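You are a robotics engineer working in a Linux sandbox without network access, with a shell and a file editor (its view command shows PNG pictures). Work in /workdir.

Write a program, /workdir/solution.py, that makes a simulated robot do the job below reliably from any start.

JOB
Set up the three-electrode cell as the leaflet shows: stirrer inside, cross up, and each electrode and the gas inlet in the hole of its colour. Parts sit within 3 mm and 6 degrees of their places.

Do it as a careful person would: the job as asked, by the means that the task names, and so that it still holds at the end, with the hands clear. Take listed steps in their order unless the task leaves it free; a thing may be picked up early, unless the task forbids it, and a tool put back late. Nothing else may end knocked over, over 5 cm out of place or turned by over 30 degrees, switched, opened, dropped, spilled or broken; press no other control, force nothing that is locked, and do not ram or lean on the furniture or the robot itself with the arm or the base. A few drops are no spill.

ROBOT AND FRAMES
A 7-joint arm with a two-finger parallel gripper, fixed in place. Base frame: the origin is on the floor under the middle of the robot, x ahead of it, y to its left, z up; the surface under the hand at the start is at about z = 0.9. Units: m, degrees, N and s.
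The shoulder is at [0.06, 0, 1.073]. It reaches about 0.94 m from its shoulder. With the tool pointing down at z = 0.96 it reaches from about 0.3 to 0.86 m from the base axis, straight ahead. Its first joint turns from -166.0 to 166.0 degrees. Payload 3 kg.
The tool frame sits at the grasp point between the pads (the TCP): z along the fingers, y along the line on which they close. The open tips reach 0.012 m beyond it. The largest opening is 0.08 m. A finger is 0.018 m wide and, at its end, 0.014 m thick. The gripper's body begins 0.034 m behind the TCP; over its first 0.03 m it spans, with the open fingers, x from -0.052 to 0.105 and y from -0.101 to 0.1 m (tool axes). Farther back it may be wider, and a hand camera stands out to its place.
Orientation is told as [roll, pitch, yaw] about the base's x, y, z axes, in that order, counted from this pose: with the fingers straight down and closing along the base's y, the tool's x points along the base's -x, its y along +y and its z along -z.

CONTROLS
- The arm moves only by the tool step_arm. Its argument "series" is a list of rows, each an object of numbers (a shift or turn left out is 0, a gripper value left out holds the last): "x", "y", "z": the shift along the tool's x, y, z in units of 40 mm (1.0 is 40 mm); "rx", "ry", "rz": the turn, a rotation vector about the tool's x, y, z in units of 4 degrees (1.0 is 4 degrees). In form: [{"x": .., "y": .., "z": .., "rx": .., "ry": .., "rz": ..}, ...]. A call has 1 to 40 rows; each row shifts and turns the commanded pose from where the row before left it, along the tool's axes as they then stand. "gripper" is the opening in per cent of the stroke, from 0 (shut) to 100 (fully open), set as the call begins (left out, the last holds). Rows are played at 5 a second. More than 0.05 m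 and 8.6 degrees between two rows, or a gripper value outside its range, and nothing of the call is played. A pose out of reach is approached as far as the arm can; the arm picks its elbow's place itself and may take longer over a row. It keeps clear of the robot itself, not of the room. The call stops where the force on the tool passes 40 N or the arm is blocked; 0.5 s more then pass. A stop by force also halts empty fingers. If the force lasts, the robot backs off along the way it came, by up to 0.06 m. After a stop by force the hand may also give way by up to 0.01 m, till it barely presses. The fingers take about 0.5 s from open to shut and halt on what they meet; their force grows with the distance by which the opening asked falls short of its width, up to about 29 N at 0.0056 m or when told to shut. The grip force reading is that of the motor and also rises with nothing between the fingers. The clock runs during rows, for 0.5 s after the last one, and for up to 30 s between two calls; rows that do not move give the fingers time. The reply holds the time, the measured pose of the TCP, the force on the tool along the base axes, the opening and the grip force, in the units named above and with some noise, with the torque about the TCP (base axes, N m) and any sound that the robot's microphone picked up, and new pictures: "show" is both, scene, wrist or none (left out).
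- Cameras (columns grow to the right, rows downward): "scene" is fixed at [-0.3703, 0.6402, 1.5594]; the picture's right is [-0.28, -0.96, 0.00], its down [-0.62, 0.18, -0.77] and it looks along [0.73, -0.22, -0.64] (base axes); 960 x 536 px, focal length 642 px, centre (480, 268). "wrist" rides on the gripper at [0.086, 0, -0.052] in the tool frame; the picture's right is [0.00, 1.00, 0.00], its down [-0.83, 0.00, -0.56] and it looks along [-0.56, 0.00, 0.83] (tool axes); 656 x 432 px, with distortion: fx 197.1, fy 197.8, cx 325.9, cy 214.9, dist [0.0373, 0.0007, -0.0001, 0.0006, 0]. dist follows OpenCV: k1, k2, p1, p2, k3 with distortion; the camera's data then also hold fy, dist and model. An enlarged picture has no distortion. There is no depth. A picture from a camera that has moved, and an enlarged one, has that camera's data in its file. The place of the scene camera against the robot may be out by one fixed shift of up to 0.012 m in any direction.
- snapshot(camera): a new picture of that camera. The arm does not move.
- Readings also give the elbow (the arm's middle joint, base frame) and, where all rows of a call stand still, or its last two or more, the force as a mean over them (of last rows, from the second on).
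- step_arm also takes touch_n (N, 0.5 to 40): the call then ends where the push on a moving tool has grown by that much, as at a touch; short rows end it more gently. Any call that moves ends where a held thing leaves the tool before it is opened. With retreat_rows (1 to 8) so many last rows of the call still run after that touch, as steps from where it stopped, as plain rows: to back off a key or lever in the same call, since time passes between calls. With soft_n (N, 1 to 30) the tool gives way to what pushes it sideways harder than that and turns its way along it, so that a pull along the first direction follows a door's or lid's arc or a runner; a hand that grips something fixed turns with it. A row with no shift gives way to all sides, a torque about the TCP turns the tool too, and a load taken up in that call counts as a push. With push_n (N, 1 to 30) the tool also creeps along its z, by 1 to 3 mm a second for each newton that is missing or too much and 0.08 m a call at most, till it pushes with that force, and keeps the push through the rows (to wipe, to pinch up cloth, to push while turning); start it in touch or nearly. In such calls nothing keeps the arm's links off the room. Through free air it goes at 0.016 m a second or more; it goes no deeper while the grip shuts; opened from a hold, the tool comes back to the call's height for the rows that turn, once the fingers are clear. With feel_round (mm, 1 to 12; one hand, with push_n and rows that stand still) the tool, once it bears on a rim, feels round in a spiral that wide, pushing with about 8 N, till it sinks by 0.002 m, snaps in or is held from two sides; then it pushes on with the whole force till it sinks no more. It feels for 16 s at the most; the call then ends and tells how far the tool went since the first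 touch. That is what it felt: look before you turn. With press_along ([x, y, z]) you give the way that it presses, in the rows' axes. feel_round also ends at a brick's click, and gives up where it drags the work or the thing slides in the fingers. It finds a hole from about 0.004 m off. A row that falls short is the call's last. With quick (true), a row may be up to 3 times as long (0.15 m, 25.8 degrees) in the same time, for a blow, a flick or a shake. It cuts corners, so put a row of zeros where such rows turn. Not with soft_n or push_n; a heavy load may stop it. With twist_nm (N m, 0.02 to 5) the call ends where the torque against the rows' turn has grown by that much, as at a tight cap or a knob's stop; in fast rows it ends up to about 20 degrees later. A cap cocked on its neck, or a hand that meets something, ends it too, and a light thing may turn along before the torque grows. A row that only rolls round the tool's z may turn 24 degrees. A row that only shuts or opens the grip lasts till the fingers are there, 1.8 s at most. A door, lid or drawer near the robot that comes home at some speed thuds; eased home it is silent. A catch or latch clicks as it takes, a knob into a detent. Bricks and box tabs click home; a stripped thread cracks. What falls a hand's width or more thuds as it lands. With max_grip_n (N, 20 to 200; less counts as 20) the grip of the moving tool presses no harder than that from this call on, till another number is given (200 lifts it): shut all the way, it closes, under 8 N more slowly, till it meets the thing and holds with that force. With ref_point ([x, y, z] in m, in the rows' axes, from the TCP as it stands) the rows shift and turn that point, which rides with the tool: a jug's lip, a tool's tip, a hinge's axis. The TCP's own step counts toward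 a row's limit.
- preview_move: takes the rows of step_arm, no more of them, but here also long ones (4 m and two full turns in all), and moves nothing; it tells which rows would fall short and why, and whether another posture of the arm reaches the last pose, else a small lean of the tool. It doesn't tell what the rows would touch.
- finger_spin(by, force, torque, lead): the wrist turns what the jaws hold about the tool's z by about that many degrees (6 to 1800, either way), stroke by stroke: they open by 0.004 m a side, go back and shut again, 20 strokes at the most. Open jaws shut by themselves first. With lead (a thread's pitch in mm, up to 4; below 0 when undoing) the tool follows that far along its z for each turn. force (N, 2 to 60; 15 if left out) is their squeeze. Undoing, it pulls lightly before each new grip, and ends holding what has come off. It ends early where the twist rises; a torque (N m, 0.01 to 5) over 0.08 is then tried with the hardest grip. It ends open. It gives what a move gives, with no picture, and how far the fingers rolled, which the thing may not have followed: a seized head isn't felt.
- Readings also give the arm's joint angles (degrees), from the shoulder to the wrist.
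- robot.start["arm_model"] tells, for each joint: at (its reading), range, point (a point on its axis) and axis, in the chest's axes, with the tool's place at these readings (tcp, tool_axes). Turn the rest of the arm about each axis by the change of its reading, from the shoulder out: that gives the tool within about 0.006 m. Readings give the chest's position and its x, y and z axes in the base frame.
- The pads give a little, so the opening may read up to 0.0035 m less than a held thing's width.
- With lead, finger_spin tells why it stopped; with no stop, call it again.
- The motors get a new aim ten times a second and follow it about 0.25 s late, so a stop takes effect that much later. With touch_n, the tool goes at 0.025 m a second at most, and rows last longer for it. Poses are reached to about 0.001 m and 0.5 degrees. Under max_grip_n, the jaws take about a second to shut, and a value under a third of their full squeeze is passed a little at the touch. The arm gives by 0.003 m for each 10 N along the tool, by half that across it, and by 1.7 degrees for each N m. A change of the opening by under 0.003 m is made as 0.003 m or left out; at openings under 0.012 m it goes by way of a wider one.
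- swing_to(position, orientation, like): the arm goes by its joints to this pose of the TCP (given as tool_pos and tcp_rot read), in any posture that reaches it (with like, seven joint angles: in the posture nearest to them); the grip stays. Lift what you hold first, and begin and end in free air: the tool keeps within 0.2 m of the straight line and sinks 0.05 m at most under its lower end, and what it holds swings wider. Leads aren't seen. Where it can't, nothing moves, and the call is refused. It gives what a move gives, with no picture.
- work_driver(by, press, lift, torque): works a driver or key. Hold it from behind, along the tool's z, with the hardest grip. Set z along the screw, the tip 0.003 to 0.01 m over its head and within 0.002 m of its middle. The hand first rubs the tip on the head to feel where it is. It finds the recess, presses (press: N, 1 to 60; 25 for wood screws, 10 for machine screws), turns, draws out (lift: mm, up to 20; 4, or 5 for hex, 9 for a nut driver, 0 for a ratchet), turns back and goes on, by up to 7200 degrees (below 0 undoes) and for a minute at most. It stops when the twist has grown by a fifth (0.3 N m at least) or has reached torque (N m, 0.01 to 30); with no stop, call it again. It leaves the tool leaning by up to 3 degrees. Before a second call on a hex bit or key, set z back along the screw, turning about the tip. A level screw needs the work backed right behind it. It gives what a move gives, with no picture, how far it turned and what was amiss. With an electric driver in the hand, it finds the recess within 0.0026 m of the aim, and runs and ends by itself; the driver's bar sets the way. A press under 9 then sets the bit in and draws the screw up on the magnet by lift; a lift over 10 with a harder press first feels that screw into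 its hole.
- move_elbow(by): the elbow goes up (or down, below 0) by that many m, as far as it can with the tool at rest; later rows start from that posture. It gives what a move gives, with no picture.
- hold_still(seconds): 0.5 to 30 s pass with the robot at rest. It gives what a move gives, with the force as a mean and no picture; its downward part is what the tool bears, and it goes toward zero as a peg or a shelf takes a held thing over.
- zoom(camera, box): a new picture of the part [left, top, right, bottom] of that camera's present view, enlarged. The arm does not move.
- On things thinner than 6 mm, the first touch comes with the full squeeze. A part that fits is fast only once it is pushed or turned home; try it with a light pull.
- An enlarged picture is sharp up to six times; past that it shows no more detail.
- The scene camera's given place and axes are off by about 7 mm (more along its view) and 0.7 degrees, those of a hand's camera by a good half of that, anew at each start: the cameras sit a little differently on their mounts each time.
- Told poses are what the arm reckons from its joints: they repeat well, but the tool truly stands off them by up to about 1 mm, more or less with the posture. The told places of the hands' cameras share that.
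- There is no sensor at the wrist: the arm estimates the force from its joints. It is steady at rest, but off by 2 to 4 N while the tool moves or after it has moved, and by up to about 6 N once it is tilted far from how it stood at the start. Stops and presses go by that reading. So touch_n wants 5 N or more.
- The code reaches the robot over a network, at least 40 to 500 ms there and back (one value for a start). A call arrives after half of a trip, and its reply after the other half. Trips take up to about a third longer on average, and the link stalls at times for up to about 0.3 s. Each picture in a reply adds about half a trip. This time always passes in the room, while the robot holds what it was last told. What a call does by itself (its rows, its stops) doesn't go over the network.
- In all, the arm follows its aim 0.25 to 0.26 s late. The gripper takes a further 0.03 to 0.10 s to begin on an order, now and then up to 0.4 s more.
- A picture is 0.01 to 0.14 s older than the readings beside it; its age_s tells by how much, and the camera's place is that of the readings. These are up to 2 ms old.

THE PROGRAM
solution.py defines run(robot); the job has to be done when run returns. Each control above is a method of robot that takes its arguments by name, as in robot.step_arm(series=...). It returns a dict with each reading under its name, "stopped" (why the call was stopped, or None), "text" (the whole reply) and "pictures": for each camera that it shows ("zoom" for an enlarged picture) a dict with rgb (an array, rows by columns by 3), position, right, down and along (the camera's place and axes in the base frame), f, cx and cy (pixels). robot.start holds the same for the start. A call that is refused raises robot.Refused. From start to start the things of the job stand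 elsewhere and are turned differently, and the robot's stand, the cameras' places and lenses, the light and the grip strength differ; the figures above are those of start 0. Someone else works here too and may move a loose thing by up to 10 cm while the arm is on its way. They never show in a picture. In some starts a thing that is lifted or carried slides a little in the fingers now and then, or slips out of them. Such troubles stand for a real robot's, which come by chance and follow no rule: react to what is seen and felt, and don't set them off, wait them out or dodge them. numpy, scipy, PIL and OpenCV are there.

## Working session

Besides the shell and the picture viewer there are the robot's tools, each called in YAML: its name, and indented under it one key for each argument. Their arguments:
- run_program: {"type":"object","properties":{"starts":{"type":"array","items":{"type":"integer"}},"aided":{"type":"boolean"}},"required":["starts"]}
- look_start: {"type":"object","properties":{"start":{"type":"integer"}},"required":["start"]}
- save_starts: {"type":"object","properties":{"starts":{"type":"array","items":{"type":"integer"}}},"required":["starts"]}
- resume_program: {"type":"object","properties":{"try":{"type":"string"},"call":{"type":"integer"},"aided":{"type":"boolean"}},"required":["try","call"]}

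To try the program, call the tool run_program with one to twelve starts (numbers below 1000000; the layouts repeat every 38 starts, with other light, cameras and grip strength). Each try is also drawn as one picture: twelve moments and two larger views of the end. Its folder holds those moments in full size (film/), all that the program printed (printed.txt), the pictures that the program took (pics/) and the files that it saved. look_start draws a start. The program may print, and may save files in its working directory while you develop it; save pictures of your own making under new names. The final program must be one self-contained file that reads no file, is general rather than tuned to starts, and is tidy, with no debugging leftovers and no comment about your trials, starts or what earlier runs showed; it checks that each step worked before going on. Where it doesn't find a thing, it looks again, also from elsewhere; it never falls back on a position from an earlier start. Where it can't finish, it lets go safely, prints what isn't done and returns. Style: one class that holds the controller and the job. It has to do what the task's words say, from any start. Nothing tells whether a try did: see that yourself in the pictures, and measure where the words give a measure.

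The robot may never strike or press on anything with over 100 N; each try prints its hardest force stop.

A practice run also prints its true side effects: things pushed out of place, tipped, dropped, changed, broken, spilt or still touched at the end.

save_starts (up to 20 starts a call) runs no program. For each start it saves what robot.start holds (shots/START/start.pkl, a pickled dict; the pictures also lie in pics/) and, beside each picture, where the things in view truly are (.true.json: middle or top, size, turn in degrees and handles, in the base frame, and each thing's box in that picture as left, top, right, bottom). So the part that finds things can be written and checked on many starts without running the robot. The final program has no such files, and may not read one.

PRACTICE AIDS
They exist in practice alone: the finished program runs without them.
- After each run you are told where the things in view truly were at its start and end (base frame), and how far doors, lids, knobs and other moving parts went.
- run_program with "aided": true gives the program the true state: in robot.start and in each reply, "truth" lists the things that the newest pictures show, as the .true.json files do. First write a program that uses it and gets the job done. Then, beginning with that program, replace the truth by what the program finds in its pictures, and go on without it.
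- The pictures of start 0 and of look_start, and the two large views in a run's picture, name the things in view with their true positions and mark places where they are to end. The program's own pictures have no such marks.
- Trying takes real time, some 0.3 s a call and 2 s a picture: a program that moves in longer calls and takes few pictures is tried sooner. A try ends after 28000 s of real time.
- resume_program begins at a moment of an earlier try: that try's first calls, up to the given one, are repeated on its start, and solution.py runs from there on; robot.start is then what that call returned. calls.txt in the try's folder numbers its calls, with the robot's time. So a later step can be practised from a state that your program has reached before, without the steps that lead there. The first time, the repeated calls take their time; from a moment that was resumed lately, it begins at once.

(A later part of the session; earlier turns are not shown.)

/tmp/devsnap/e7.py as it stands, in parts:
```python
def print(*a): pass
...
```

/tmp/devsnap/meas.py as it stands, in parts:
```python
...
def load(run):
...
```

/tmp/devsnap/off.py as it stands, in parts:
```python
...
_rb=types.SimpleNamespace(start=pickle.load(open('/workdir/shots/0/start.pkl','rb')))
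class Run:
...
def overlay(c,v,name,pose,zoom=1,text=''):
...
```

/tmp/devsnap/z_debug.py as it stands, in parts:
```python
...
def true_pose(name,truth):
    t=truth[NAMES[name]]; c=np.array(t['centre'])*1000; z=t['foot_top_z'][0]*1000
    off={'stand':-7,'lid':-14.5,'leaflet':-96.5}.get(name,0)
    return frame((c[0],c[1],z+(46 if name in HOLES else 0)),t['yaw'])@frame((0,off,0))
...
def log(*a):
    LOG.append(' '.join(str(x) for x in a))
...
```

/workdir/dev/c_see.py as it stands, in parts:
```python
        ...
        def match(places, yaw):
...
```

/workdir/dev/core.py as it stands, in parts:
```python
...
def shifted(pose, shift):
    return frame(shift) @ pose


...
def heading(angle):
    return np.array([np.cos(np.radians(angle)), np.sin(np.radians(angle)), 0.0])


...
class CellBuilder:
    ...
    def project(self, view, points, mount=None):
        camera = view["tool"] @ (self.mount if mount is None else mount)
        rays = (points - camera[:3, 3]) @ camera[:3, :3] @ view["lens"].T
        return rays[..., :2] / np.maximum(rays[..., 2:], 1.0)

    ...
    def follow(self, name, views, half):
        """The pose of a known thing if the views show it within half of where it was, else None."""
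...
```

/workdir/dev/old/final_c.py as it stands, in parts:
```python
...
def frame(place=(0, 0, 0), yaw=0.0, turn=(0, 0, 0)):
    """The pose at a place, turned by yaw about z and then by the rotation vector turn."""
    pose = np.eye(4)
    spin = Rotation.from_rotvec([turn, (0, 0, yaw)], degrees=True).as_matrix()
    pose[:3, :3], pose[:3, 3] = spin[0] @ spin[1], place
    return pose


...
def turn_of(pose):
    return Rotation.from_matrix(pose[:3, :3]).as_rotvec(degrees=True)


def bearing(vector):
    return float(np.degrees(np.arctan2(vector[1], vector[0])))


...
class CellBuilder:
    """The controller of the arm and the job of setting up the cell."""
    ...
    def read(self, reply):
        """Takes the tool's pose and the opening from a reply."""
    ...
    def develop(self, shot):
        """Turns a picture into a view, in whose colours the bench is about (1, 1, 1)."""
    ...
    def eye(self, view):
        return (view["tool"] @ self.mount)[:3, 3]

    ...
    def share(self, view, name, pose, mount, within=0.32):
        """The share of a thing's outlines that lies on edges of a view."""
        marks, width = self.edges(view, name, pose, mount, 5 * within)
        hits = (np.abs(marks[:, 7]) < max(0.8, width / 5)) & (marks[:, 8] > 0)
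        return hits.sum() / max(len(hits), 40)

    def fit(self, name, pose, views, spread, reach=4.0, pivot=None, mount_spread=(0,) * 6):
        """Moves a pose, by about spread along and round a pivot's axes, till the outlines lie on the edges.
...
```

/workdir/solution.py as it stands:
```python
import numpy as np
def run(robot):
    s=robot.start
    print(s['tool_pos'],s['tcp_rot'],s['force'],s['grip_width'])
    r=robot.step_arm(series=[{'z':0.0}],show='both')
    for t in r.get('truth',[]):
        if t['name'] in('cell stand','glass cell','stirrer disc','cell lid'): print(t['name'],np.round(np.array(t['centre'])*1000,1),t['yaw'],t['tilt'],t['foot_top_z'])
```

resume_program:
  try: "043_start205"
  call: 117
  aided: true

```text
start 205: the program ran to its end; ended at 190 s after 1 calls; force stops 0; side effects: ec lid is still touched; picture: runs/045_start205/film.png
truly, at the start (base frame, m): cell stand middle [0.368, 0.429, 0.957], turned -141.0 degrees; glass cell middle [0.247, 0.502, 0.93], turned -36.0 degrees; stirrer disc middle [0.177, 0.419, 0.907], turned -102.0 degrees; cell lid middle [0.161, 0.622, 0.915], turned -65.0 degrees; reference electrode middle [0.433, 0.311, 0.953], turned -56.0 degrees; working electrode middle [0.455, 0.278, 0.953], turned -56.0 degrees; gas inlet middle [0.478, 0.245, 0.954], turned -56.0 degrees; counter electrode middle [0.5, 0.212, 0.953], turned -56.0 degrees; electrode holder middle [0.466, 0.262, 0.93], turned -56.0 degrees
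truly, at the end (base frame, m): cell stand middle [0.301, 0.368, 0.957], turned -145.0 degrees; glass cell middle [0.297, 0.375, 0.96], turned -24.0 degrees; stirrer disc middle [0.299, 0.376, 0.941], turned -54.0 degrees; cell lid middle [0.309, 0.365, 1.039], turned -145.0 degrees; reference electrode middle [0.433, 0.311, 0.953], turned -56.0 degrees; working electrode middle [0.455, 0.278, 0.953], turned -56.0 degrees; gas inlet middle [0.478, 0.245, 0.954], turned -56.0 degrees; counter electrode middle [0.5, 0.212, 0.953], turned -56.0 degrees; electrode holder middle [0.466, 0.262, 0.93], turned -56.0 degrees; electrode cell leaflet middle [0.536, 0.607, 1.033], turned -45.0 degrees; lid rest middle [0.175, 0.655, 0.903], turned -67.0 degrees
[0.3001, 0.3778, 1.0515] [-0.1, 0.2, -10.5] [0.6, 0.8, 1.3] 0.0583
cell stand [301. 368. 957.] -145.0 0 [0.9, 1.014]
glass cell [297. 375. 960.] -24.0 0 [0.93, 0.99]
stirrer disc [299. 376. 941.] -54.0 0 [0.934, 0.947]
cell lid [ 309.  365. 1039.] -145.0 1 [1.029, 1.049]
```

resume_program:
  try: "043_start205"
  call: 122
  aided: true

```text
start 205: the program ran to its end; ended at 197 s after 1 calls; force stops 0; side effects: ec lid is still touched; picture: runs/046_start205/film.png
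truly, at the start (base frame, m): cell stand middle [0.368, 0.429, 0.957], turned -141.0 degrees; glass cell middle [0.247, 0.502, 0.93], turned -36.0 degrees; stirrer disc middle [0.177, 0.419, 0.907], turned -102.0 degrees; cell lid middle [0.161, 0.622, 0.915], turned -65.0 degrees; reference electrode middle [0.433, 0.311, 0.953], turned -56.0 degrees; working electrode middle [0.455, 0.278, 0.953], turned -56.0 degrees; gas inlet middle [0.478, 0.245, 0.954], turned -56.0 degrees; counter electrode middle [0.5, 0.212, 0.953], turned -56.0 degrees; electrode holder middle [0.466, 0.262, 0.93], turned -56.0 degrees
truly, at the end (base frame, m): cell stand middle [0.301, 0.368, 0.957], turned -145.0 degrees; glass cell middle [0.297, 0.375, 0.961], turned -24.0 degrees; stirrer disc middle [0.299, 0.377, 0.941], turned -55.0 degrees; cell lid middle [0.31, 0.364, 1.005], turned -140.0 degrees; working electrode middle [0.455, 0.278, 0.953], turned -56.0 degrees; gas inlet middle [0.478, 0.245, 0.954], turned -56.0 degrees; counter electrode middle [0.5, 0.212, 0.953], turned -56.0 degrees; electrode holder middle [0.466, 0.262, 0.93], turned -56.0 degrees; electrode cell leaflet middle [0.536, 0.607, 1.033], turned -45.0 degrees; lid rest middle [0.175, 0.655, 0.903], turned -67.0 degrees
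[0.3001, 0.3764, 1.0105] [0.1, -0.2, -10.6] [-1.5, 0.0, 3.5] 0.0583
cell stand [301. 368. 957.] -145.0 0 [0.9, 1.014]
glass cell [297. 375. 961.] -24.0 2 [0.93, 0.992]
stirrer disc [299. 377. 941.] -55.0 2 [0.934, 0.948]
cell lid [ 310.  364. 1005.] -140.0 32 [0.97, 1.041]
```

resume_program:
  try: "043_start205"
  call: 133
  aided: true

```text
start 205: the program ran to its end; ended at 240 s after 1 calls; force stops 0; side effects: ec lid is still touched; picture: runs/047_start205/film.png
truly, at the start (base frame, m): cell stand middle [0.368, 0.429, 0.957], turned -141.0 degrees; glass cell middle [0.247, 0.502, 0.93], turned -36.0 degrees; stirrer disc middle [0.177, 0.419, 0.907], turned -102.0 degrees; cell lid middle [0.161, 0.622, 0.915], turned -65.0 degrees; reference electrode middle [0.433, 0.311, 0.953], turned -56.0 degrees; working electrode middle [0.455, 0.278, 0.953], turned -56.0 degrees; gas inlet middle [0.478, 0.245, 0.954], turned -56.0 degrees; counter electrode middle [0.5, 0.212, 0.953], turned -56.0 degrees; electrode holder middle [0.466, 0.262, 0.93], turned -56.0 degrees
truly, at the end (base frame, m): cell stand middle [0.301, 0.369, 0.957], turned -145.0 degrees; glass cell middle [0.297, 0.374, 0.96], turned -30.0 degrees; stirrer disc middle [0.299, 0.376, 0.941], turned -61.0 degrees; cell lid middle [0.307, 0.364, 1.041], turned -145.0 degrees; reference electrode middle [0.433, 0.311, 0.953], turned -56.0 degrees; working electrode middle [0.455, 0.278, 0.953], turned -56.0 degrees; gas inlet middle [0.478, 0.245, 0.954], turned -56.0 degrees; counter electrode middle [0.5, 0.212, 0.953], turned -56.0 degrees; electrode holder middle [0.466, 0.262, 0.93], turned -56.0 degrees; electrode cell leaflet middle [0.536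, 0.607, 1.033], turned -45.0 degrees; lid rest middle [0.175, 0.655, 0.903], turned -67.0 degrees
[0.3014, 0.3753, 1.0518] [1.0, 32.3, -10.7] [0.5, -0.4, 0.1] 0.0583
cell stand [301. 369. 957.] -145.0 0 [0.9, 1.014]
glass cell [297. 374. 960.] -30.0 0 [0.93, 0.99]
stirrer disc [299. 376. 941.] -61.0 0 [0.934, 0.947]
cell lid [ 307.  364. 1041.] -145.0 1 [1.032, 1.051]
```

```bash
cd /workdir && cp dev/old/final_c.py solution.py && cat runs/043_start205/pics/027_zoom.json && cat > dev/raw.py <<'E'
# offline views from an undebugged run's pictures
exec(open('/workdir/dev/off.py').read())
class Raw:
    def __init__(s,run):
        s.dir=f'/workdir/runs/{run}'; j=json.load(open(s.dir+'/pics/000_wrist.json')); s.j=j
        st=dict(_rb.start); st['pictures']={'wrist':dict(j,rgb=cv2.imread(s.dir+'/pics/000_wrist.png')[:,:,::-1])}
        s.c=CellBuilder(types.SimpleNamespace(start=_rb.start)); s.told=s.c.mount.copy()
        s.ns=[int(f.split('/')[-1][:3]) for f in sorted(glob.glob(s.dir+'/pics/*_zoom.png'))]; s.view(s.ns[0])
    def view(s,n,gap=80):
        j=json.load(open(f'{s.dir}/pics/{n:03d}_zoom.json')); c=s.c; cam=np.eye(4)
        cam[:3,:3]=Rotation.from_matrix(np.column_stack([j[a] for a in('right','down','along')])).as_matrix(); cam[:3,3]=1000*np.array(j['position'])
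        c.tool=cam@inv(s.told); c.gap=gap
        v=c.develop(dict(j,rgb=cv2.imread(f'{s.dir}/pics/{n:03d}_zoom.png')[:,:,::-1])); v['n']=n; return v
E
cat > /tmp/a.py <<'E'
exec(open('/workdir/dev/raw.py').read())
r=Raw('043_start205'); c=r.c
T=frame((301,368.4,900),-145)@frame((0,-7,0))
views=[r.view(n) for n in (27,30,32,34,37,39)]
pose,sh,mount=c.fit('stand',T,views,(8,8,.5,0,0,3),6,mount_spread=(4,4,5,.4,.4,.4))
d=inv(c.mount)@mount
print('from truth',(pose-T)[:3,3].round(1),bearing(pose[:3,0]),[round(c.share(v,'stand',pose,mount,1.0),2) for v in views],d[:3,3].round(1),turn_of(d).round(2))
c.mount=mount
ims=[]
for n in (27,30,32,34,37,39,67,79,104,140,155,158):
    v=r.view(n); p,sh,_=c.fit('stand',pose,[v],(3,3,0,0,0,1),4)
    print(n,(p-T)[:3,3].round(1),round(bearing(p[:3,0]),1),round(sh,2)); ims.append(cv2.resize(overlay(c,v,'stand',pose),(437,288),interpolation=cv2.INTER_AREA))
cv2.imwrite('/tmp/m.png',np.vstack([np.hstack(ims[i:i+3]) for i in range(0,12,3)]))
E
python3 /tmp/a.py
```

```text
{"position": [0.2705, 0.3769, 1.1772], "right": [0.0299, 0.9995, -0.0031], "down": [0.9442, -0.0272, 0.3283], "along": [0.3281, -0.0127, -0.9446], "f": 534.8, "cx": 328.1, "cy": 364.8, "age_s": 0.049}from truth [-0.1  0.9  0.5] -145.28914797681747 [np.float64(0.86), np.float64(0.97), np.float64(0.93), np.float64(1.0), np.float64(0.93), np.float64(0.87)] [ 1.5 -1.8  6.5] [ 0.25 -0.2   0.15]
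27 [-0.1  0.8  0.5] -145.3 0.92
30 [-0.2  0.9  0.5] -145.4 0.98
32 [-0.2  1.   0.5] -145.3 0.91
34 [0.1 0.8 0.5] -145.3 1.0
37 [-0.4  0.5  0.5] -145.3 0.93
39 [-0.2  1.1  0.5] -145.3 0.91
67 [-0.4  0.8  0.5] -145.3 0.93
79 [-0.3  1.   0.5] -145.2 0.73
104 [-0.1  0.6  0.5] -145.2 0.79
140 [-0.4  0.9  0.5] -145.3 0.79
155 [-0.4  1.   0.5] -145.3 0.81
158 [-0.4  0.6  0.5] -145.2 0.54
```

View /tmp/m.png

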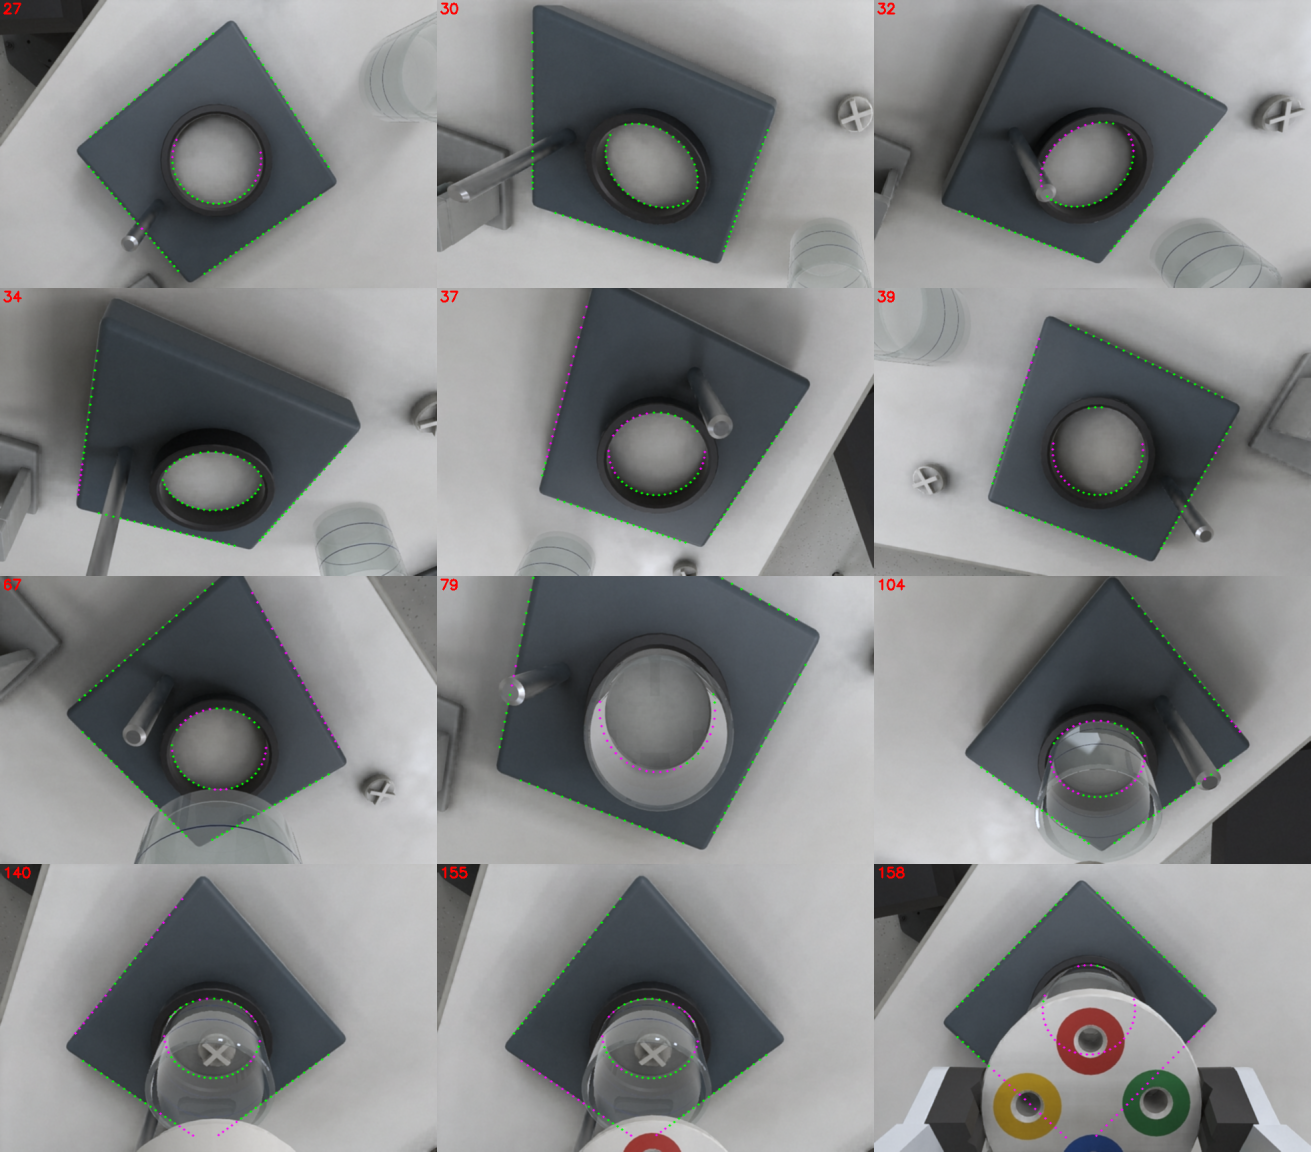

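```bash
cd /workdir && cat > /tmp/a.py <<'E'
exec(open('/workdir/dev/raw.py').read())
r=Raw('043_start205'); c=r.c
T=frame((301,368.4,900),-145)@frame((0,-7,0))
views=[r.view(n) for n in (27,30,32,34,37,39)]
pose,sh,mount=c.fit('stand',T,views,(8,8,.5,0,0,3),6,mount_spread=(4,4,5,.4,.4,.4))
c.mount=mount; c.bench=pose[2,3]; c.poses['stand']=pose
def show(t): print(t,(c.poses['stand']-pose)[:3,3].round(1),round(bearing(c.poses['stand'][:3,0]),1))
for ns,re in (((45,46,47,48),67),((81,82,83,84),104),((119,120,121,122),140),((),155),((),158),((171,172,173,175),None)):
    vs=[r.view(n) for n in ns]
    for v in vs:
        p,sh,_=c.fit('stand',c.poses['stand'],[v],(6,6,0,0,0,10),9); print('   ',v['n'],(p-pose)[:3,3].round(1),round(bearing(p[:3,0]),1),round(sh,2))
    if vs: c.poses['stand']=c.follow('stand',vs,12); show(ns)
    if re:
        p,sh,_=c.fit('stand',c.poses['stand'],[r.view(re)],(1.5,1.5,0,0,0,1),3); c.poses['stand']=p; show((re,round(sh,2)))
E
python3 /tmp/a.py
```

```text
    45 [0.1 1.  0. ] -145.3 0.84
    46 [0. 0. 0.] -145.3 0.0
    47 [0.1 1.1 0. ] -145.3 0.78
    48 [0. 0. 0.] -145.3 0.0
(45, 46, 47, 48) [0.1 1.  0. ] -145.3
(67, np.float64(0.93)) [-0.2 -0.   0. ] -145.3
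    81 [3.3 3.  0. ] -145.3 0.68
    82 [-0.2 -0.   0. ] -145.3 0.0
    83 [3.3 3.  0. ] -145.3 0.56
    84 [-0.2 -0.   0. ] -145.3 0.0
(81, 82, 83, 84) [3.3 3.  0. ] -145.3
(104, np.float64(0.49)) [3.1 1.9 0. ] -145.4
    119 [3.3 2.8 0. ] -145.3 0.72
    120 [3.1 1.9 0. ] -145.4 0.0
    121 [3.3 2.8 0. ] -145.3 0.58
    122 [3.1 1.9 0. ] -145.4 0.0
(119, 120, 121, 122) [3.3 2.8 0. ] -145.3
(140, np.float64(0.34)) [2.1 1.8 0. ] -145.8
(155, np.float64(0.8)) [-0.3  0.2  0. ] -145.3
(158, np.float64(0.54)) [-0.2 -0.3  0. ] -145.2
    171 [3.3 2.9 0. ] -145.3 0.69
    172 [-0.2 -0.3  0. ] -145.2 0.0
    173 [0.1 0.8 0. ] -145.3 0.75
    175 [-0.2 -0.3  0. ] -145.2 0.0
(171, 172, 173, 175) [0.1 0.8 0. ] -145.3
```

```bash
cd /workdir && python3 - <<'E'
import glob,re,numpy as np
S=[];F=[]
for f in sorted(glob.glob('runs/0[2-4]*/log.txt')):
    cal=False
    for l in open(f):
        if l.startswith('mount'): cal=True
        m=re.match(r'spot stand (\[.*?\]) \d+ ERR (\S+) (\S+) (\S+) a(\S+)',l)
        if m and cal:
            e=np.hypot(float(m[2]),float(m[3])); S.append(e)
            if e>2.3: print(f[5:-8],l.strip()[:90])
        m=re.match(r'fit stand (\[\d+\]) share (\S+) .*ERR (\S+) (\S+) (\S+) a(\S+)',l)
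        if m and cal:
            e=np.hypot(float(m[3]),float(m[4])); F.append((e,float(m[2])))
            if e>2.0: print('   RE',f[5:-8],l.strip()[:110])
S=np.array(S);F=np.array(F)
print(len(S),np.percentile(S,[50,90,99]),len(F),np.percentile(F[:,0],[50,90,99]),np.percentile(F[:,1],[1,5,10,25,50]))
E
grep -n "def recheck" -A9 dev/e_job.py; grep -n "def best_fit" -A24 dev/c_see.py | head -5
```

```text
028_start12 spot stand [81, 82, 83, 84] 4 ERR 0.5 2.3 0.8 a0.1 lean 0.0/0
028_start14 spot stand [233, 234, 235, 236] 4 ERR 0.8 2.4 1.1 a1.0 lean 0.0/0
029_start12 spot stand [40, 41, 42, 43] 4 ERR 2.4 1.5 0.6 a0.0 lean 0.0/0
029_start12 spot stand [90, 91, 92, 93] 4 ERR 2.1 1.3 0.6 a-0.1 lean 0.0/0
029_start12 spot stand [122, 123, 124, 125] 4 ERR 1.9 1.7 0.6 a-0.1 lean 0.0/0
030_start12 spot stand [49, 50, 51, 52] 4 ERR 1.7 2.1 1.0 a0.1 lean 0.0/0
030_start12 spot stand [81, 82, 83, 84] 4 ERR 1.5 2.6 1.0 a0.1 lean 0.0/0
030_start12 spot stand [134, 135, 136, 137] 4 ERR 1.6 2.2 1.0 a-0.1 lean 0.0/0
030_start12 spot stand [231, 232, 233, 234] 4 ERR 1.6 1.8 1.0 a-0.0 lean 0.0/0
030_start12 spot stand [241, 242, 243, 244] 4 ERR 1.7 1.6 1.0 a0.2 lean 0.0/0
031_start49 spot stand [19, 20, 21, 22] 4 ERR 11.9 9.8 0.2 a179.2 lean 0.0/0
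   RE 031_start49 fit stand [37] share 0.67 moved [-1.  -0.8  0. ] ERR 10.9 9.0 0.2 a179.3 lean 0.0/0
   RE 031_start49 fit stand [49] share 0.64 moved [0.8 0.6 0. ] ERR 11.7 9.6 0.2 a179.2 lean 0.0/0
   RE 031_start49 fit stand [61] share 0.62 moved [-0.4 -0.3  0. ] ERR 11.3 9.3 0.2 a179.3 lean 0.0/0
031_start49 spot stand [84, 85, 86, 87] 4 ERR 11.8 9.4 0.2 a179.3 lean 0.0/0
   RE 031_start49 fit stand [102] share 0.59 moved [-0.7 -0.3  0. ] ERR 11.1 9.0 0.2 a179.3 lean 0.0/0
   RE 031_start49 fit stand [114] share 0.77 moved [-0.1  0.1  0. ] ERR 11.0 9.1 0.2 a179.3 lean 0.0/0
   RE 031_start49 fit stand [126] share 0.55 moved [ 0.4 -0.1  0. ] ERR 11.3 9.0 0.2 a179.3 lean 0.0/0
031_start49 spot stand [150, 151, 152, 153] 4 ERR 11.9 9.3 0.2 a179.3 lean 0.0/0
   RE 031_start49 fit stand [168] share 0.59 moved [-0.7  0.1  0. ] ERR 11.2 9.4 0.2 a179.3 lean 0.0/0
   RE 031_start49 fit stand [180] share 0.58 moved [-0.  -0.1  0. ] ERR 11.2 9.3 0.2 a179.3 lean 0.0/0
   RE 031_start49 fit stand [192] share 0.66 moved [ 0.1 -0.3  0. ] ERR 11.3 9.0 0.2 a179.3 lean 0.0/0
031_start49 spot stand [215, 216, 217, 218] 4 ERR 11.6 9.7 0.2 a179.3 lean 0.0/0
   RE 031_start49 fit stand [233] share 0.67 moved [-0.4 -0.7  0. ] ERR 11.2 9.0 0.2 a179.3 lean 0.0/0
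   RE 031_start49 fit stand [246] share 0.66 moved [0.1 0.2 0. ] ERR 11.4 9.2 0.2 a179.3 lean 0.0/0
   RE 031_start49 fit stand [258] share 0.62 moved [-0.3 -0.1  0. ] ERR 11.1 9.0 0.2 a179.4 lean 0.0/0
031_start49 spot stand [281, 282, 283, 284] 4 ERR 12.0 9.0 0.2 a179.3 lean 0.0/0
031_start49 spot stand [302, 303, 304, 305] 4 ERR 12.1 9.7 0.2 a179.3 lean 0.0/0
   RE 031_start49 fit stand [320] share 0.58 moved [-1.2 -0.7  0. ] ERR 10.9 8.9 0.2 a179.3 lean 0.0/0
   RE 031_start49 fit stand [332] share 0.61 moved [0.7 0.5 0. ] ERR 11.6 9.4 0.2 a179.3 lean 0.0/0
   RE 031_start49 fit stand [344] share 0.66 moved [-0.1  0.1  0. ] ERR 11.5 9.6 0.2 a179.3 lean 0.0/0
031_start49 spot stand [367, 368, 369, 370] 4 ERR 12.0 9.2 0.2 a179.2 lean 0.0/0
   RE 031_start49 fit stand [385] share 0.67 moved [-0.7  0.1  0. ] ERR 11.2 9.4 0.2 a179.3 lean 0.0/0
   RE 031_start49 fit stand [397] share 0.63 moved [ 0.4 -0.   0. ] ERR 11.7 9.4 0.2 a179.3 lean 0.0/0
   RE 031_start49 fit stand [409] share 0.66 moved [0.1 0.2 0. ] ERR 11.8 9.5 0.2 a179.3 lean 0.0/0
031_start49 spot stand [431, 432, 433, 434] 4 ERR 11.9 10.0 0.2 a179.4 lean 0.0/0
031_start49 spot stand [451, 452, 453, 454] 4 ERR 12.2 10.0 0.2 a179.4 lean 0.0/0
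   RE 031_start49 fit stand [469] share 0.58 moved [-1.1 -0.9  0. ] ERR 11.1 9.1 0.2 a179.3 lean 0.0/0
   RE 031_start49 fit stand [481] share 0.66 moved [0.3 0.3 0. ] ERR 11.4 9.3 0.2 a179.3 lean 0.0/0
   RE 031_start49 fit stand [493] share 0.55 moved [-0.2 -0.3  0. ] ERR 11.2 9.0 0.2 a179.3 lean 0.0/0
032_start50 spot stand [163, 164, 165, 166] 4 ERR 2.6 0.7 0.2 a-0.4 lean 0.0/0
032_start50 spot stand [193, 194, 195, 196] 4 ERR 2.5 0.1 0.2 a-0.3 lean 0.0/0
032_start50 spot stand [223, 224, 225, 226] 4 ERR 2.6 0.8 0.2 a-0.1 lean 0.0/0
042_start153 spot stand [51, 52, 53, 54] 4 ERR -1.4 1.9 -0.1 a-0.0 lean 0.0/0
042_start153 spot stand [69, 70, 71, 72] 4 ERR -1.4 1.9 -0.1 a-0.1 lean 0.0/0
042_start153 spot stand [98, 99, 100, 101] 4 ERR -1.7 2.0 -0.1 a-0.1 lean 0.0/0
042_start153 spot stand [130, 131, 132, 133] 4 ERR -1.7 2.0 -0.1 a-0.0 lean 0.0/0
042_start153 spot stand [162, 163, 164, 165] 4 ERR -1.8 1.8 -0.1 a-0.1 lean 0.0/0
042_start97 spot stand [73, 74, 75, 76] 4 ERR 3.6 2.7 0.9 a-0.5 lean 0.0/0
042_start97 spot stand [105, 106, 107, 108] 4 ERR 3.5 3.0 0.9 a-0.6 lean 0.0/0
042_start97 spot stand [137, 138, 139, 140] 4 ERR 3.5 3.0 0.9 a-0.6 lean 0.0/0
042_start97 spot stand [176, 177, 178, 179] 4 ERR 3.1 3.1 0.9 a-0.7 lean 0.0/0
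042_start97 spot stand [206, 207, 208, 209] 4 ERR 3.4 2.9 0.9 a-0.6 lean 0.0/0
042_start97 spot stand [236, 237, 238, 239] 4 ERR 3.8 3.1 0.9 a-0.7 lean 0.0/0
693 [ 0.89442719  1.79383612 15.0877427 ] 250 [ 0.60413813  1.39283883 14.99460583] [0.4545 0.5645 0.629  0.74   0.83  ]
126:    def recheck(self, name, spread, margin=6.0):
127-        """Measures anew a thing that is in view from here."""
128-        view = self.close_view(name, self.poses[name], margin)
129-        pose, share, _ = self.fit(name, self.poses[name], [view], spread, 3)
130-        if share < 0.27:
131-            raise RuntimeError(f"the {TITLES[name]} is not where it was")
132-        self.update(name, pose)
133-
134-    # ------------------------------------------------------------------ choosing grips
135-
329:    def best_fit(self, name, candidates):
330-        """Of pairs of a view and a rough pose, the pose that fits its view best, or None.
331-
332-        A stirrer that fits poorly may lie on the lid's rest, or lean on its edge.
333-        """
```

```bash
cd /workdir && cat >> /tmp/a.py <<'E'
ims=[]
for n in (81,83):
    v=r.view(n); bad=c.fit('stand',pose,[v],(6,6,0,0,0,10),9)[0]; good=c.fit('stand',pose,[v],(6,6,0,0,0,10),2.5)
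    print(n,(good[0]-pose)[:3,3].round(1),good[1])
    u=c.project(v,pose[None,:3,3])[0].astype(int); x0=int(np.clip(u[0]-160,0,656-320)); y0=int(np.clip(u[1]-170,0,432-320))
    ims.append(np.hstack([overlay(c,v,'stand',p,2)[2*y0:2*y0+640,2*x0:2*x0+640] for p in (bad,good[0])]))
cv2.imwrite('/tmp/m.png',np.vstack(ims))
E
python3 /tmp/a.py | tail -2
```

```text
81 [0.2 0.8 0. ] 0.735632183908046
83 [0.2 0.9 0. ] 0.7307692307692307
```

View /tmp/m.png

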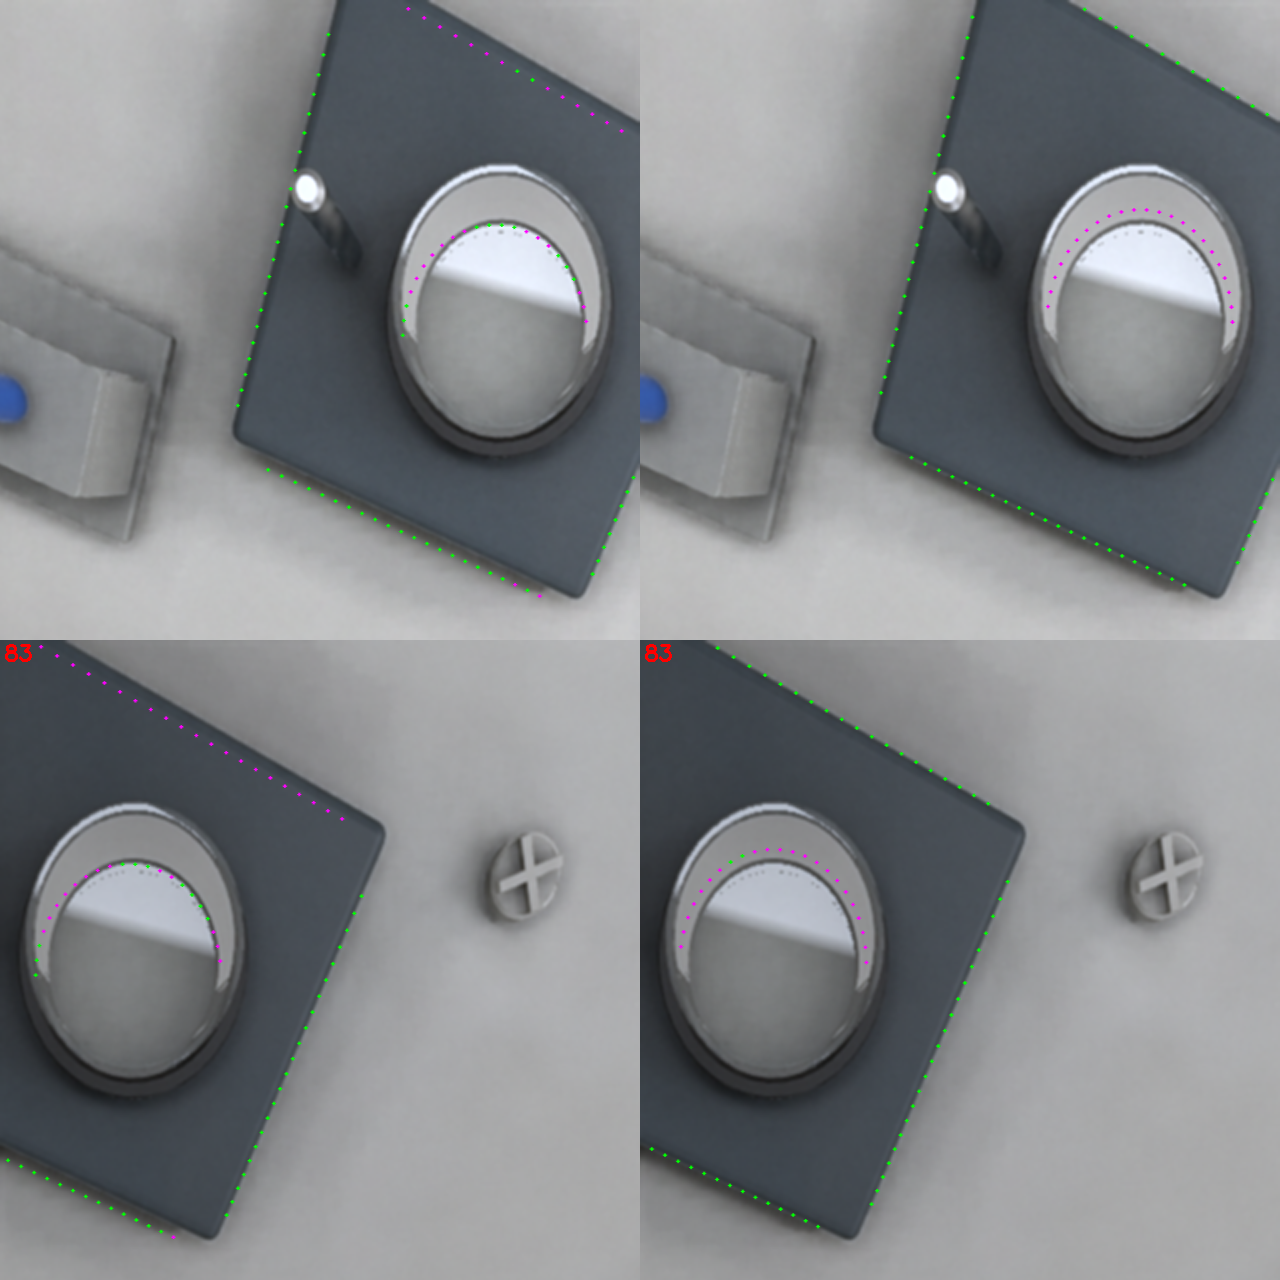

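```bash
cd /workdir && cat > /tmp/b.py <<'E'
exec(open('/workdir/dev/off.py').read())
import re
from multiprocessing import Pool
base=CellBuilder.outlines
def job(run):
    r=Run(run); c=r.c; out=[]; rng=np.random.default_rng(1); cal=False; glass=False
    for l in open(r.dir+'/log.txt'):
        if l.startswith('mount'): cal=True
        if l.startswith('===== stirrer'): glass=True
        m=re.match(r'(spot|fit) stand (\[.*?\]) ',l)
        if not(m and cal and glass): continue
        ns=eval(m[2])
        if m[1]=='fit' and len(ns)>1: continue
        vs=[r.view(n) for n in ns]; T=true_pose('stand',vs[-1]['truth']); T[2,3]=c.bench
        for off in (0,4.5):
            S=shifted(T,off*heading(rng.uniform(0,360))); res=[]
            for plate in (0,1):
                c.outlines=(lambda name,eye:base(name,eye)[2:]) if plate else base
                if m[1]=='spot':
                    F={k:max((c.fit('stand',S,[v],(6,6,0,0,0,10),k) for v in vs),key=lambda f:f[1]) for k in (9,3)}
                else:
                    F={3:c.fit('stand',S,vs,(1.5,1.5,0,0,0,1),3),9:c.fit('stand',S,vs,(1.5,1.5,0,0,0,1),8)}
                for f in (F[9],F[3],max(F[3],F[9],key=lambda f:f[1])): res+=[norm((f[0]-T)[:2,3]),f[1]]
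            out.append((run,m[1],ns[0],off,res))
    return out
runs=[d.split('/')[-1] for d in sorted(glob.glob('/workdir/runs/03[68]_*')+glob.glob('/workdir/runs/042_*')+glob.glob('/workdir/runs/044_*'))]
with Pool(2) as p: R=sum(p.map(job,runs),[])
pickle.dump(R,open('/tmp/R.pkl','wb'))
for kind in('spot','fit'):
    for off in(0,4.5):
        A=np.array([x[4] for x in R if x[1]==kind and x[3]==off]); print(kind,off,len(A))
        for k,nm in enumerate(('all 9','all 3','all best','plate 9','plate 3','plate best')):
            e,s=A[:,2*k],A[:,2*k+1]; print('  ',nm.ljust(11),'err',np.percentile(e,[50,90,99,100]).round(1),'>2.5:',(e>2.5).sum(),'share',np.percentile(s,[0,2,10,50]).round(2))
E
OMP_NUM_THREADS=1 timeout 570 python3 /tmp/b.py
```

```text
spot 0 217
   all 9       err [0.9 1.5 4.2 4.6] >2.5: 5 share [0.56 0.63 0.69 0.77]
   all 3       err [0.9 1.5 2.5 2.6] >2.5: 2 share [0.6  0.63 0.7  0.77]
   all best    err [0.9 1.5 2.5 2.6] >2.5: 2 share [0.6  0.63 0.7  0.78]
   plate 9     err [0.8 1.5 2.6 7.1] >2.5: 4 share [0.64 0.75 0.86 0.98]
   plate 3     err [0.8 1.5 2.5 2.6] >2.5: 3 share [0.64 0.77 0.86 0.98]
   plate best  err [0.8 1.5 2.6 7.1] >2.5: 4 share [0.64 0.77 0.86 0.98]
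spot 4.5 217
   all 9       err [0.9 1.5 4.2 4.6] >2.5: 5 share [0.56 0.62 0.69 0.77]
   all 3       err [1.  4.4 5.5 8.5] >2.5: 47 share [0.36 0.45 0.59 0.74]
   all best    err [0.9 1.5 3.2 4.6] >2.5: 5 share [0.56 0.63 0.69 0.77]
   plate 9     err [0.8 1.5 2.6 7.6] >2.5: 4 share [0.65 0.75 0.86 0.98]
   plate 3     err [1.  3.7 5.5 7.2] >2.5: 35 share [0.46 0.61 0.78 0.95]
   plate best  err [0.9 1.6 4.2 7.6] >2.5: 8 share [0.65 0.75 0.86 0.98]
fit 0 65
   all 9       err [0.5 1.  1.4 1.7] >2.5: 0 share [0.51 0.6  0.72 0.81]
   all 3       err [0.5 1.  1.4 1.7] >2.5: 0 share [0.51 0.59 0.72 0.81]
   all best    err [0.5 1.  1.4 1.7] >2.5: 0 share [0.51 0.6  0.72 0.81]
   plate 9     err [0.5 1.1 1.4 1.7] >2.5: 0 share [0.66 0.68 0.82 0.97]
   plate 3     err [0.5 1.1 1.4 1.7] >2.5: 0 share [0.66 0.68 0.82 0.97]
   plate best  err [0.5 1.1 1.4 1.7] >2.5: 0 share [0.66 0.68 0.82 0.97]
fit 4.5 65
   all 9       err [0.5 1.1 1.4 1.7] >2.5: 0 share [0.51 0.6  0.72 0.81]
   all 3       err [2.5 4.5 5.6 6. ] >2.5: 34 share [0.16 0.25 0.3  0.52]
   all best    err [0.5 1.1 1.4 1.7] >2.5: 0 share [0.51 0.6  0.72 0.81]
   plate 9     err [0.6 1.1 1.4 1.7] >2.5: 0 share [0.66 0.68 0.82 0.97]
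   plate 3     err [1.9 4.6 5.4 5.5] >2.5: 28 share [0.19 0.34 0.45 0.76]
   plate best  err [0.6 1.1 1.4 1.7] >2.5: 0 share [0.66 0.68 0.82 0.97]
```

```bash
cd /workdir && grep -h "PRINT feel" runs/0[34]*/log.txt | sort | uniq -c; cat > dev/strip.py <<'E'
import cv2,numpy as np,glob,sys
run,a,b=sys.argv[1],int(sys.argv[2]),int(sys.argv[3]); skip=len(sys.argv)>4
import json
fs=sorted(glob.glob(f'/workdir/runs/{run}/pics/*_zoom.png'))
sel=[f for f in fs if a<=int(f.split('/')[-1][:3])<=b and not(skip and json.load(open(f[:-3]+'json'))['position'][2]>1.31)][:25]
ims=[]
for f in sel:
    im=cv2.resize(cv2.imread(f),(262,173),interpolation=cv2.INTER_AREA); cv2.putText(im,f.split('/')[-1][:3],(4,20),0,.7,(0,0,255),2); ims.append(im)
while len(ims)%5: ims.append(ims[0]*0)
cv2.imwrite('/tmp/m.png',np.vstack([np.hstack(ims[i:i+5]) for i in range(0,len(ims),5)]))
E
python3 dev/strip.py 043_start203 85 260 s; awk '{d=$2-p; p=$2; if(d>7) print $0, d}' runs/043_start203/calls.txt
```

```text
     42 PRINT feel glass
     14 PRINT feel lid
23 48.4 s step_arm 10
106 172.9 s step_arm 7.7
129 225.1 s step_arm 17.3
143 254.4 s step_arm 14.1
```

View /tmp/m.png

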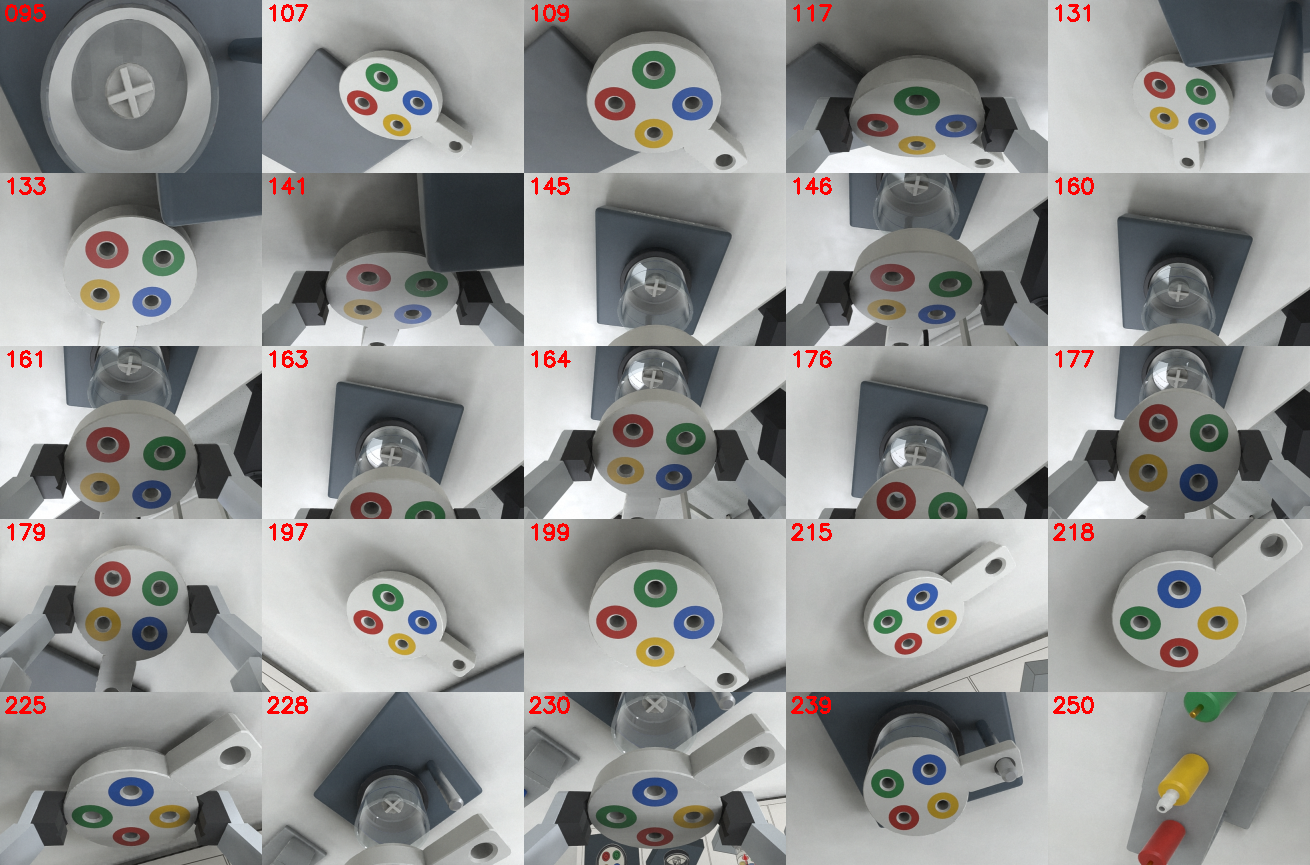

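```bash
cd /workdir && paste <(grep zoom runs/043_start203/calls.txt | cut -d' ' -f1,2) <(ls runs/043_start203/pics/*_zoom.png | xargs -n1 basename | cut -c1-3) | awk '$3>=117 && $3<=180' | tr '\n' ';'; echo; sed -n 116,152p runs/043_start203/calls.txt | tr '\n' ';'; cat > dev/peek.py <<'E'
import numpy as np
def run(robot):
    s=robot.start
    print(s['tool_pos'],s['tcp_rot'],s['force'],s['grip_width'])
    r=robot.step_arm(series=[{'z':0.0}],show='both')
    for t in r.get('truth',[]):
        if t['name'] in('cell stand','glass cell','stirrer disc','cell lid'): print(t['name'],np.round(np.array(t['centre'])*1000,1),t['yaw'],t['tilt'],t['foot_top_z'])
E
cp dev/peek.py solution.py
```

```text
96 151.7	117;102 164.2	124;103 164.6	125;104 164.9	126;105 165.2	127;108 175.2	131;110 177.0	133;117 187.3	141;120 192.9	145;121 193.2	146;133 229.7	160;134 230.1	161;136 231.9	163;137 232.2	164;147 259.2	176;148 259.5	177;150 264.3	179;
116 187.1 s step_arm;117 187.3 s zoom;118 188.9 s step_arm;119 192.7 s step_arm;120 192.9 s zoom;121 193.2 s zoom;122 194.5 s step_arm;123 196.0 s step_arm;124 197.3 s step_arm;125 199.2 s step_arm;126 201.3 s step_arm;127 206.5 s step_arm;128 207.8 s step_arm;129 225.1 s step_arm;130 226.4 s step_arm;131 228.4 s step_arm;132 229.6 s step_arm;133 229.7 s zoom;134 230.1 s zoom;135 231.7 s step_arm;136 231.9 s zoom;137 232.2 s zoom;138 233.4 s step_arm;139 234.9 s step_arm;140 236.2 s step_arm;141 238.3 s step_arm;142 240.3 s step_arm;143 254.4 s step_arm;144 255.8 s step_arm;145 257.9 s step_arm;146 259.0 s step_arm;147 259.2 s zoom;148 259.5 s zoom;149 264.1 s step_arm;150 264.3 s zoom;151 265.7 s step_arm;152 267.2 s step_arm;
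```

resume_program:
  try: "043_start203"
  call: 124
  aided: true

```text
start 203: the program ran to its end; ended at 198 s after 1 calls; force stops 0; side effects: ec lid is still touched; picture: runs/048_start203/film.png
truly, at the start (base frame, m): cell stand middle [0.397, 0.509, 0.957], turned 74.0 degrees; glass cell middle [0.445, 0.663, 0.93], turned 171.0 degrees; stirrer disc middle [0.338, 0.641, 0.907], turned 28.0 degrees; cell lid middle [0.194, 0.749, 0.913], turned 52.0 degrees; reference electrode middle [0.554, 0.439, 0.953], turned -18.0 degrees; working electrode middle [0.592, 0.426, 0.953], turned -18.0 degrees; gas inlet middle [0.63, 0.414, 0.954], turned -18.0 degrees; counter electrode middle [0.668, 0.401, 0.953], turned -18.0 degrees; electrode holder middle [0.611, 0.42, 0.93], turned -18.0 degrees
truly, at the end (base frame, m): cell stand middle [0.397, 0.509, 0.957], turned 74.0 degrees; glass cell middle [0.404, 0.507, 0.96], turned 116.0 degrees; stirrer disc middle [0.404, 0.507, 0.941], turned -16.0 degrees; cell lid middle [0.388, 0.511, 1.018], turned 74.0 degrees; electrode cell leaflet middle [0.607, 0.749, 1.033], turned -45.0 degrees; lid rest middle [0.278, 0.801, 0.903], turned -45.0 degrees
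[0.4034, 0.5073, 1.0301] [0.1, 0.0, 174.7] [0.6, -0.2, -0.4] 0.0582
cell stand [397. 509. 957.] 74.0 0 [0.9, 1.014]
glass cell [404. 507. 960.] 116.0 0 [0.93, 0.99]
stirrer disc [404. 507. 941.] -16.0 0 [0.934, 0.947]
cell lid [ 388.  511. 1018.] 74.0 0 [1.008, 1.028]
```

resume_program:
  try: "043_start203"
  call: 140
  aided: true

```text
start 203: the program ran to its end; ended at 237 s after 1 calls; force stops 0; side effects: ec lid is still touched; picture: runs/049_start203/film.png
truly, at the start (base frame, m): cell stand middle [0.397, 0.509, 0.957], turned 74.0 degrees; glass cell middle [0.445, 0.663, 0.93], turned 171.0 degrees; stirrer disc middle [0.338, 0.641, 0.907], turned 28.0 degrees; cell lid middle [0.194, 0.749, 0.913], turned 52.0 degrees; reference electrode middle [0.554, 0.439, 0.953], turned -18.0 degrees; working electrode middle [0.592, 0.426, 0.953], turned -18.0 degrees; gas inlet middle [0.63, 0.414, 0.954], turned -18.0 degrees; counter electrode middle [0.668, 0.401, 0.953], turned -18.0 degrees; electrode holder middle [0.611, 0.42, 0.93], turned -18.0 degrees
truly, at the end (base frame, m): cell stand middle [0.391, 0.51, 0.957], turned 77.0 degrees; glass cell middle [0.398, 0.508, 0.96], turned 119.0 degrees; stirrer disc middle [0.398, 0.508, 0.941], turned -14.0 degrees; cell lid middle [0.388, 0.51, 1.019], turned 77.0 degrees; electrode holder middle [0.611, 0.42, 0.93], turned -18.0 degrees; electrode cell leaflet middle [0.607, 0.749, 1.033], turned -45.0 degrees; lid rest middle [0.278, 0.801, 0.903], turned -45.0 degrees
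[0.4024, 0.5069, 1.0307] [0.1, 13.5, 178.0] [2.2, 1.6, -0.3] 0.0582
cell stand [391. 510. 957.] 77.0 0 [0.9, 1.014]
glass cell [398. 508. 960.] 119.0 0 [0.93, 0.99]
stirrer disc [398. 508. 941.] -14.0 0 [0.934, 0.947]
cell lid [ 388.  510. 1019.] 77.0 0 [1.009, 1.029]
```

```bash
cd /workdir && cat > /tmp/a.py <<'E'
exec(open('/workdir/dev/raw.py').read())
r=Raw('043_start203'); c=r.c
T=frame((397,509,900),74)@frame((0,-7,0))
print(r.ns[:12])
views=[r.view(n) for n in r.ns[1:7]]
pose,sh,mount=c.fit('stand',T,views,(8,8,.5,0,0,3),6,mount_spread=(4,4,5,.4,.4,.4))
d=inv(c.mount)@mount
print('from truth',(pose-T)[:3,3].round(1),bearing(pose[:3,0]),[round(c.share(v,'stand',pose,mount,1.0),2) for v in views],d[:3,3].round(1),turn_of(d).round(2))
c.mount=mount; c.bench=pose[2,3]
for n in r.ns[7:]:
    if 80<n<240:
        v=r.view(n); p,sh,_=c.fit('stand',pose,[v],(6,6,0,0,0,4),9)
        if sh>.55: print(n,(p-T)[:3,3].round(1),round(bearing(p[:3,0]),1),round(sh,2))
E
python3 /tmp/a.py
```

```text
[3, 6, 8, 11, 13, 16, 18, 24, 25, 26, 27, 31]
from truth [0.4 0.2 1. ] 74.40152173121376 [np.float64(0.87), np.float64(0.98), np.float64(0.95), np.float64(0.98), np.float64(0.93), np.float64(0.84)] [-0.1  0.7  3.1] [-0.47  0.37 -0.02]
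84 [0.2 0.2 1. ] 74.4 0.82
100 [0.4 0.4 1. ] 74.2 0.68
101 [0.5 0.6 1. ] 74.3 0.79
102 [0.2 0.5 1. ] 74.3 0.9
103 [0.4 0.7 1. ] 74.3 0.81
124 [0.6 0.3 1. ] 74.2 0.75
125 [0.7 0.6 1. ] 74.3 0.78
126 [0.5 0.5 1. ] 74.4 0.9
127 [0.6 0.6 1. ] 74.3 0.76
145 [0.7 0.3 1. ] 74.4 0.77
146 [0.6 0.4 1. ] 74.5 0.66
160 [-5.1  1.2  1. ] 77.0 0.77
163 [-4.9  1.2  1. ] 77.1 0.58
191 [-4.9  1.4  1. ] 76.7 0.7
192 [-5.   1.6  1. ] 77.0 0.83
193 [-5.3  1.6  1. ] 77.1 0.8
194 [-5.1  1.6  1. ] 77.0 0.86
209 [-5.2  1.3  1. ] 76.5 0.8
210 [-5.2  1.5  1. ] 76.9 0.85
211 [-5.5  1.5  1. ] 77.0 0.78
212 [-5.4  1.5  1. ] 77.0 0.85
228 [-5.4  1.1  1. ] 77.1 0.82
230 [-5.3  1.2  1. ] 77.1 0.77
239 [-5.1  1.1  1. ] 77.1 0.62
```

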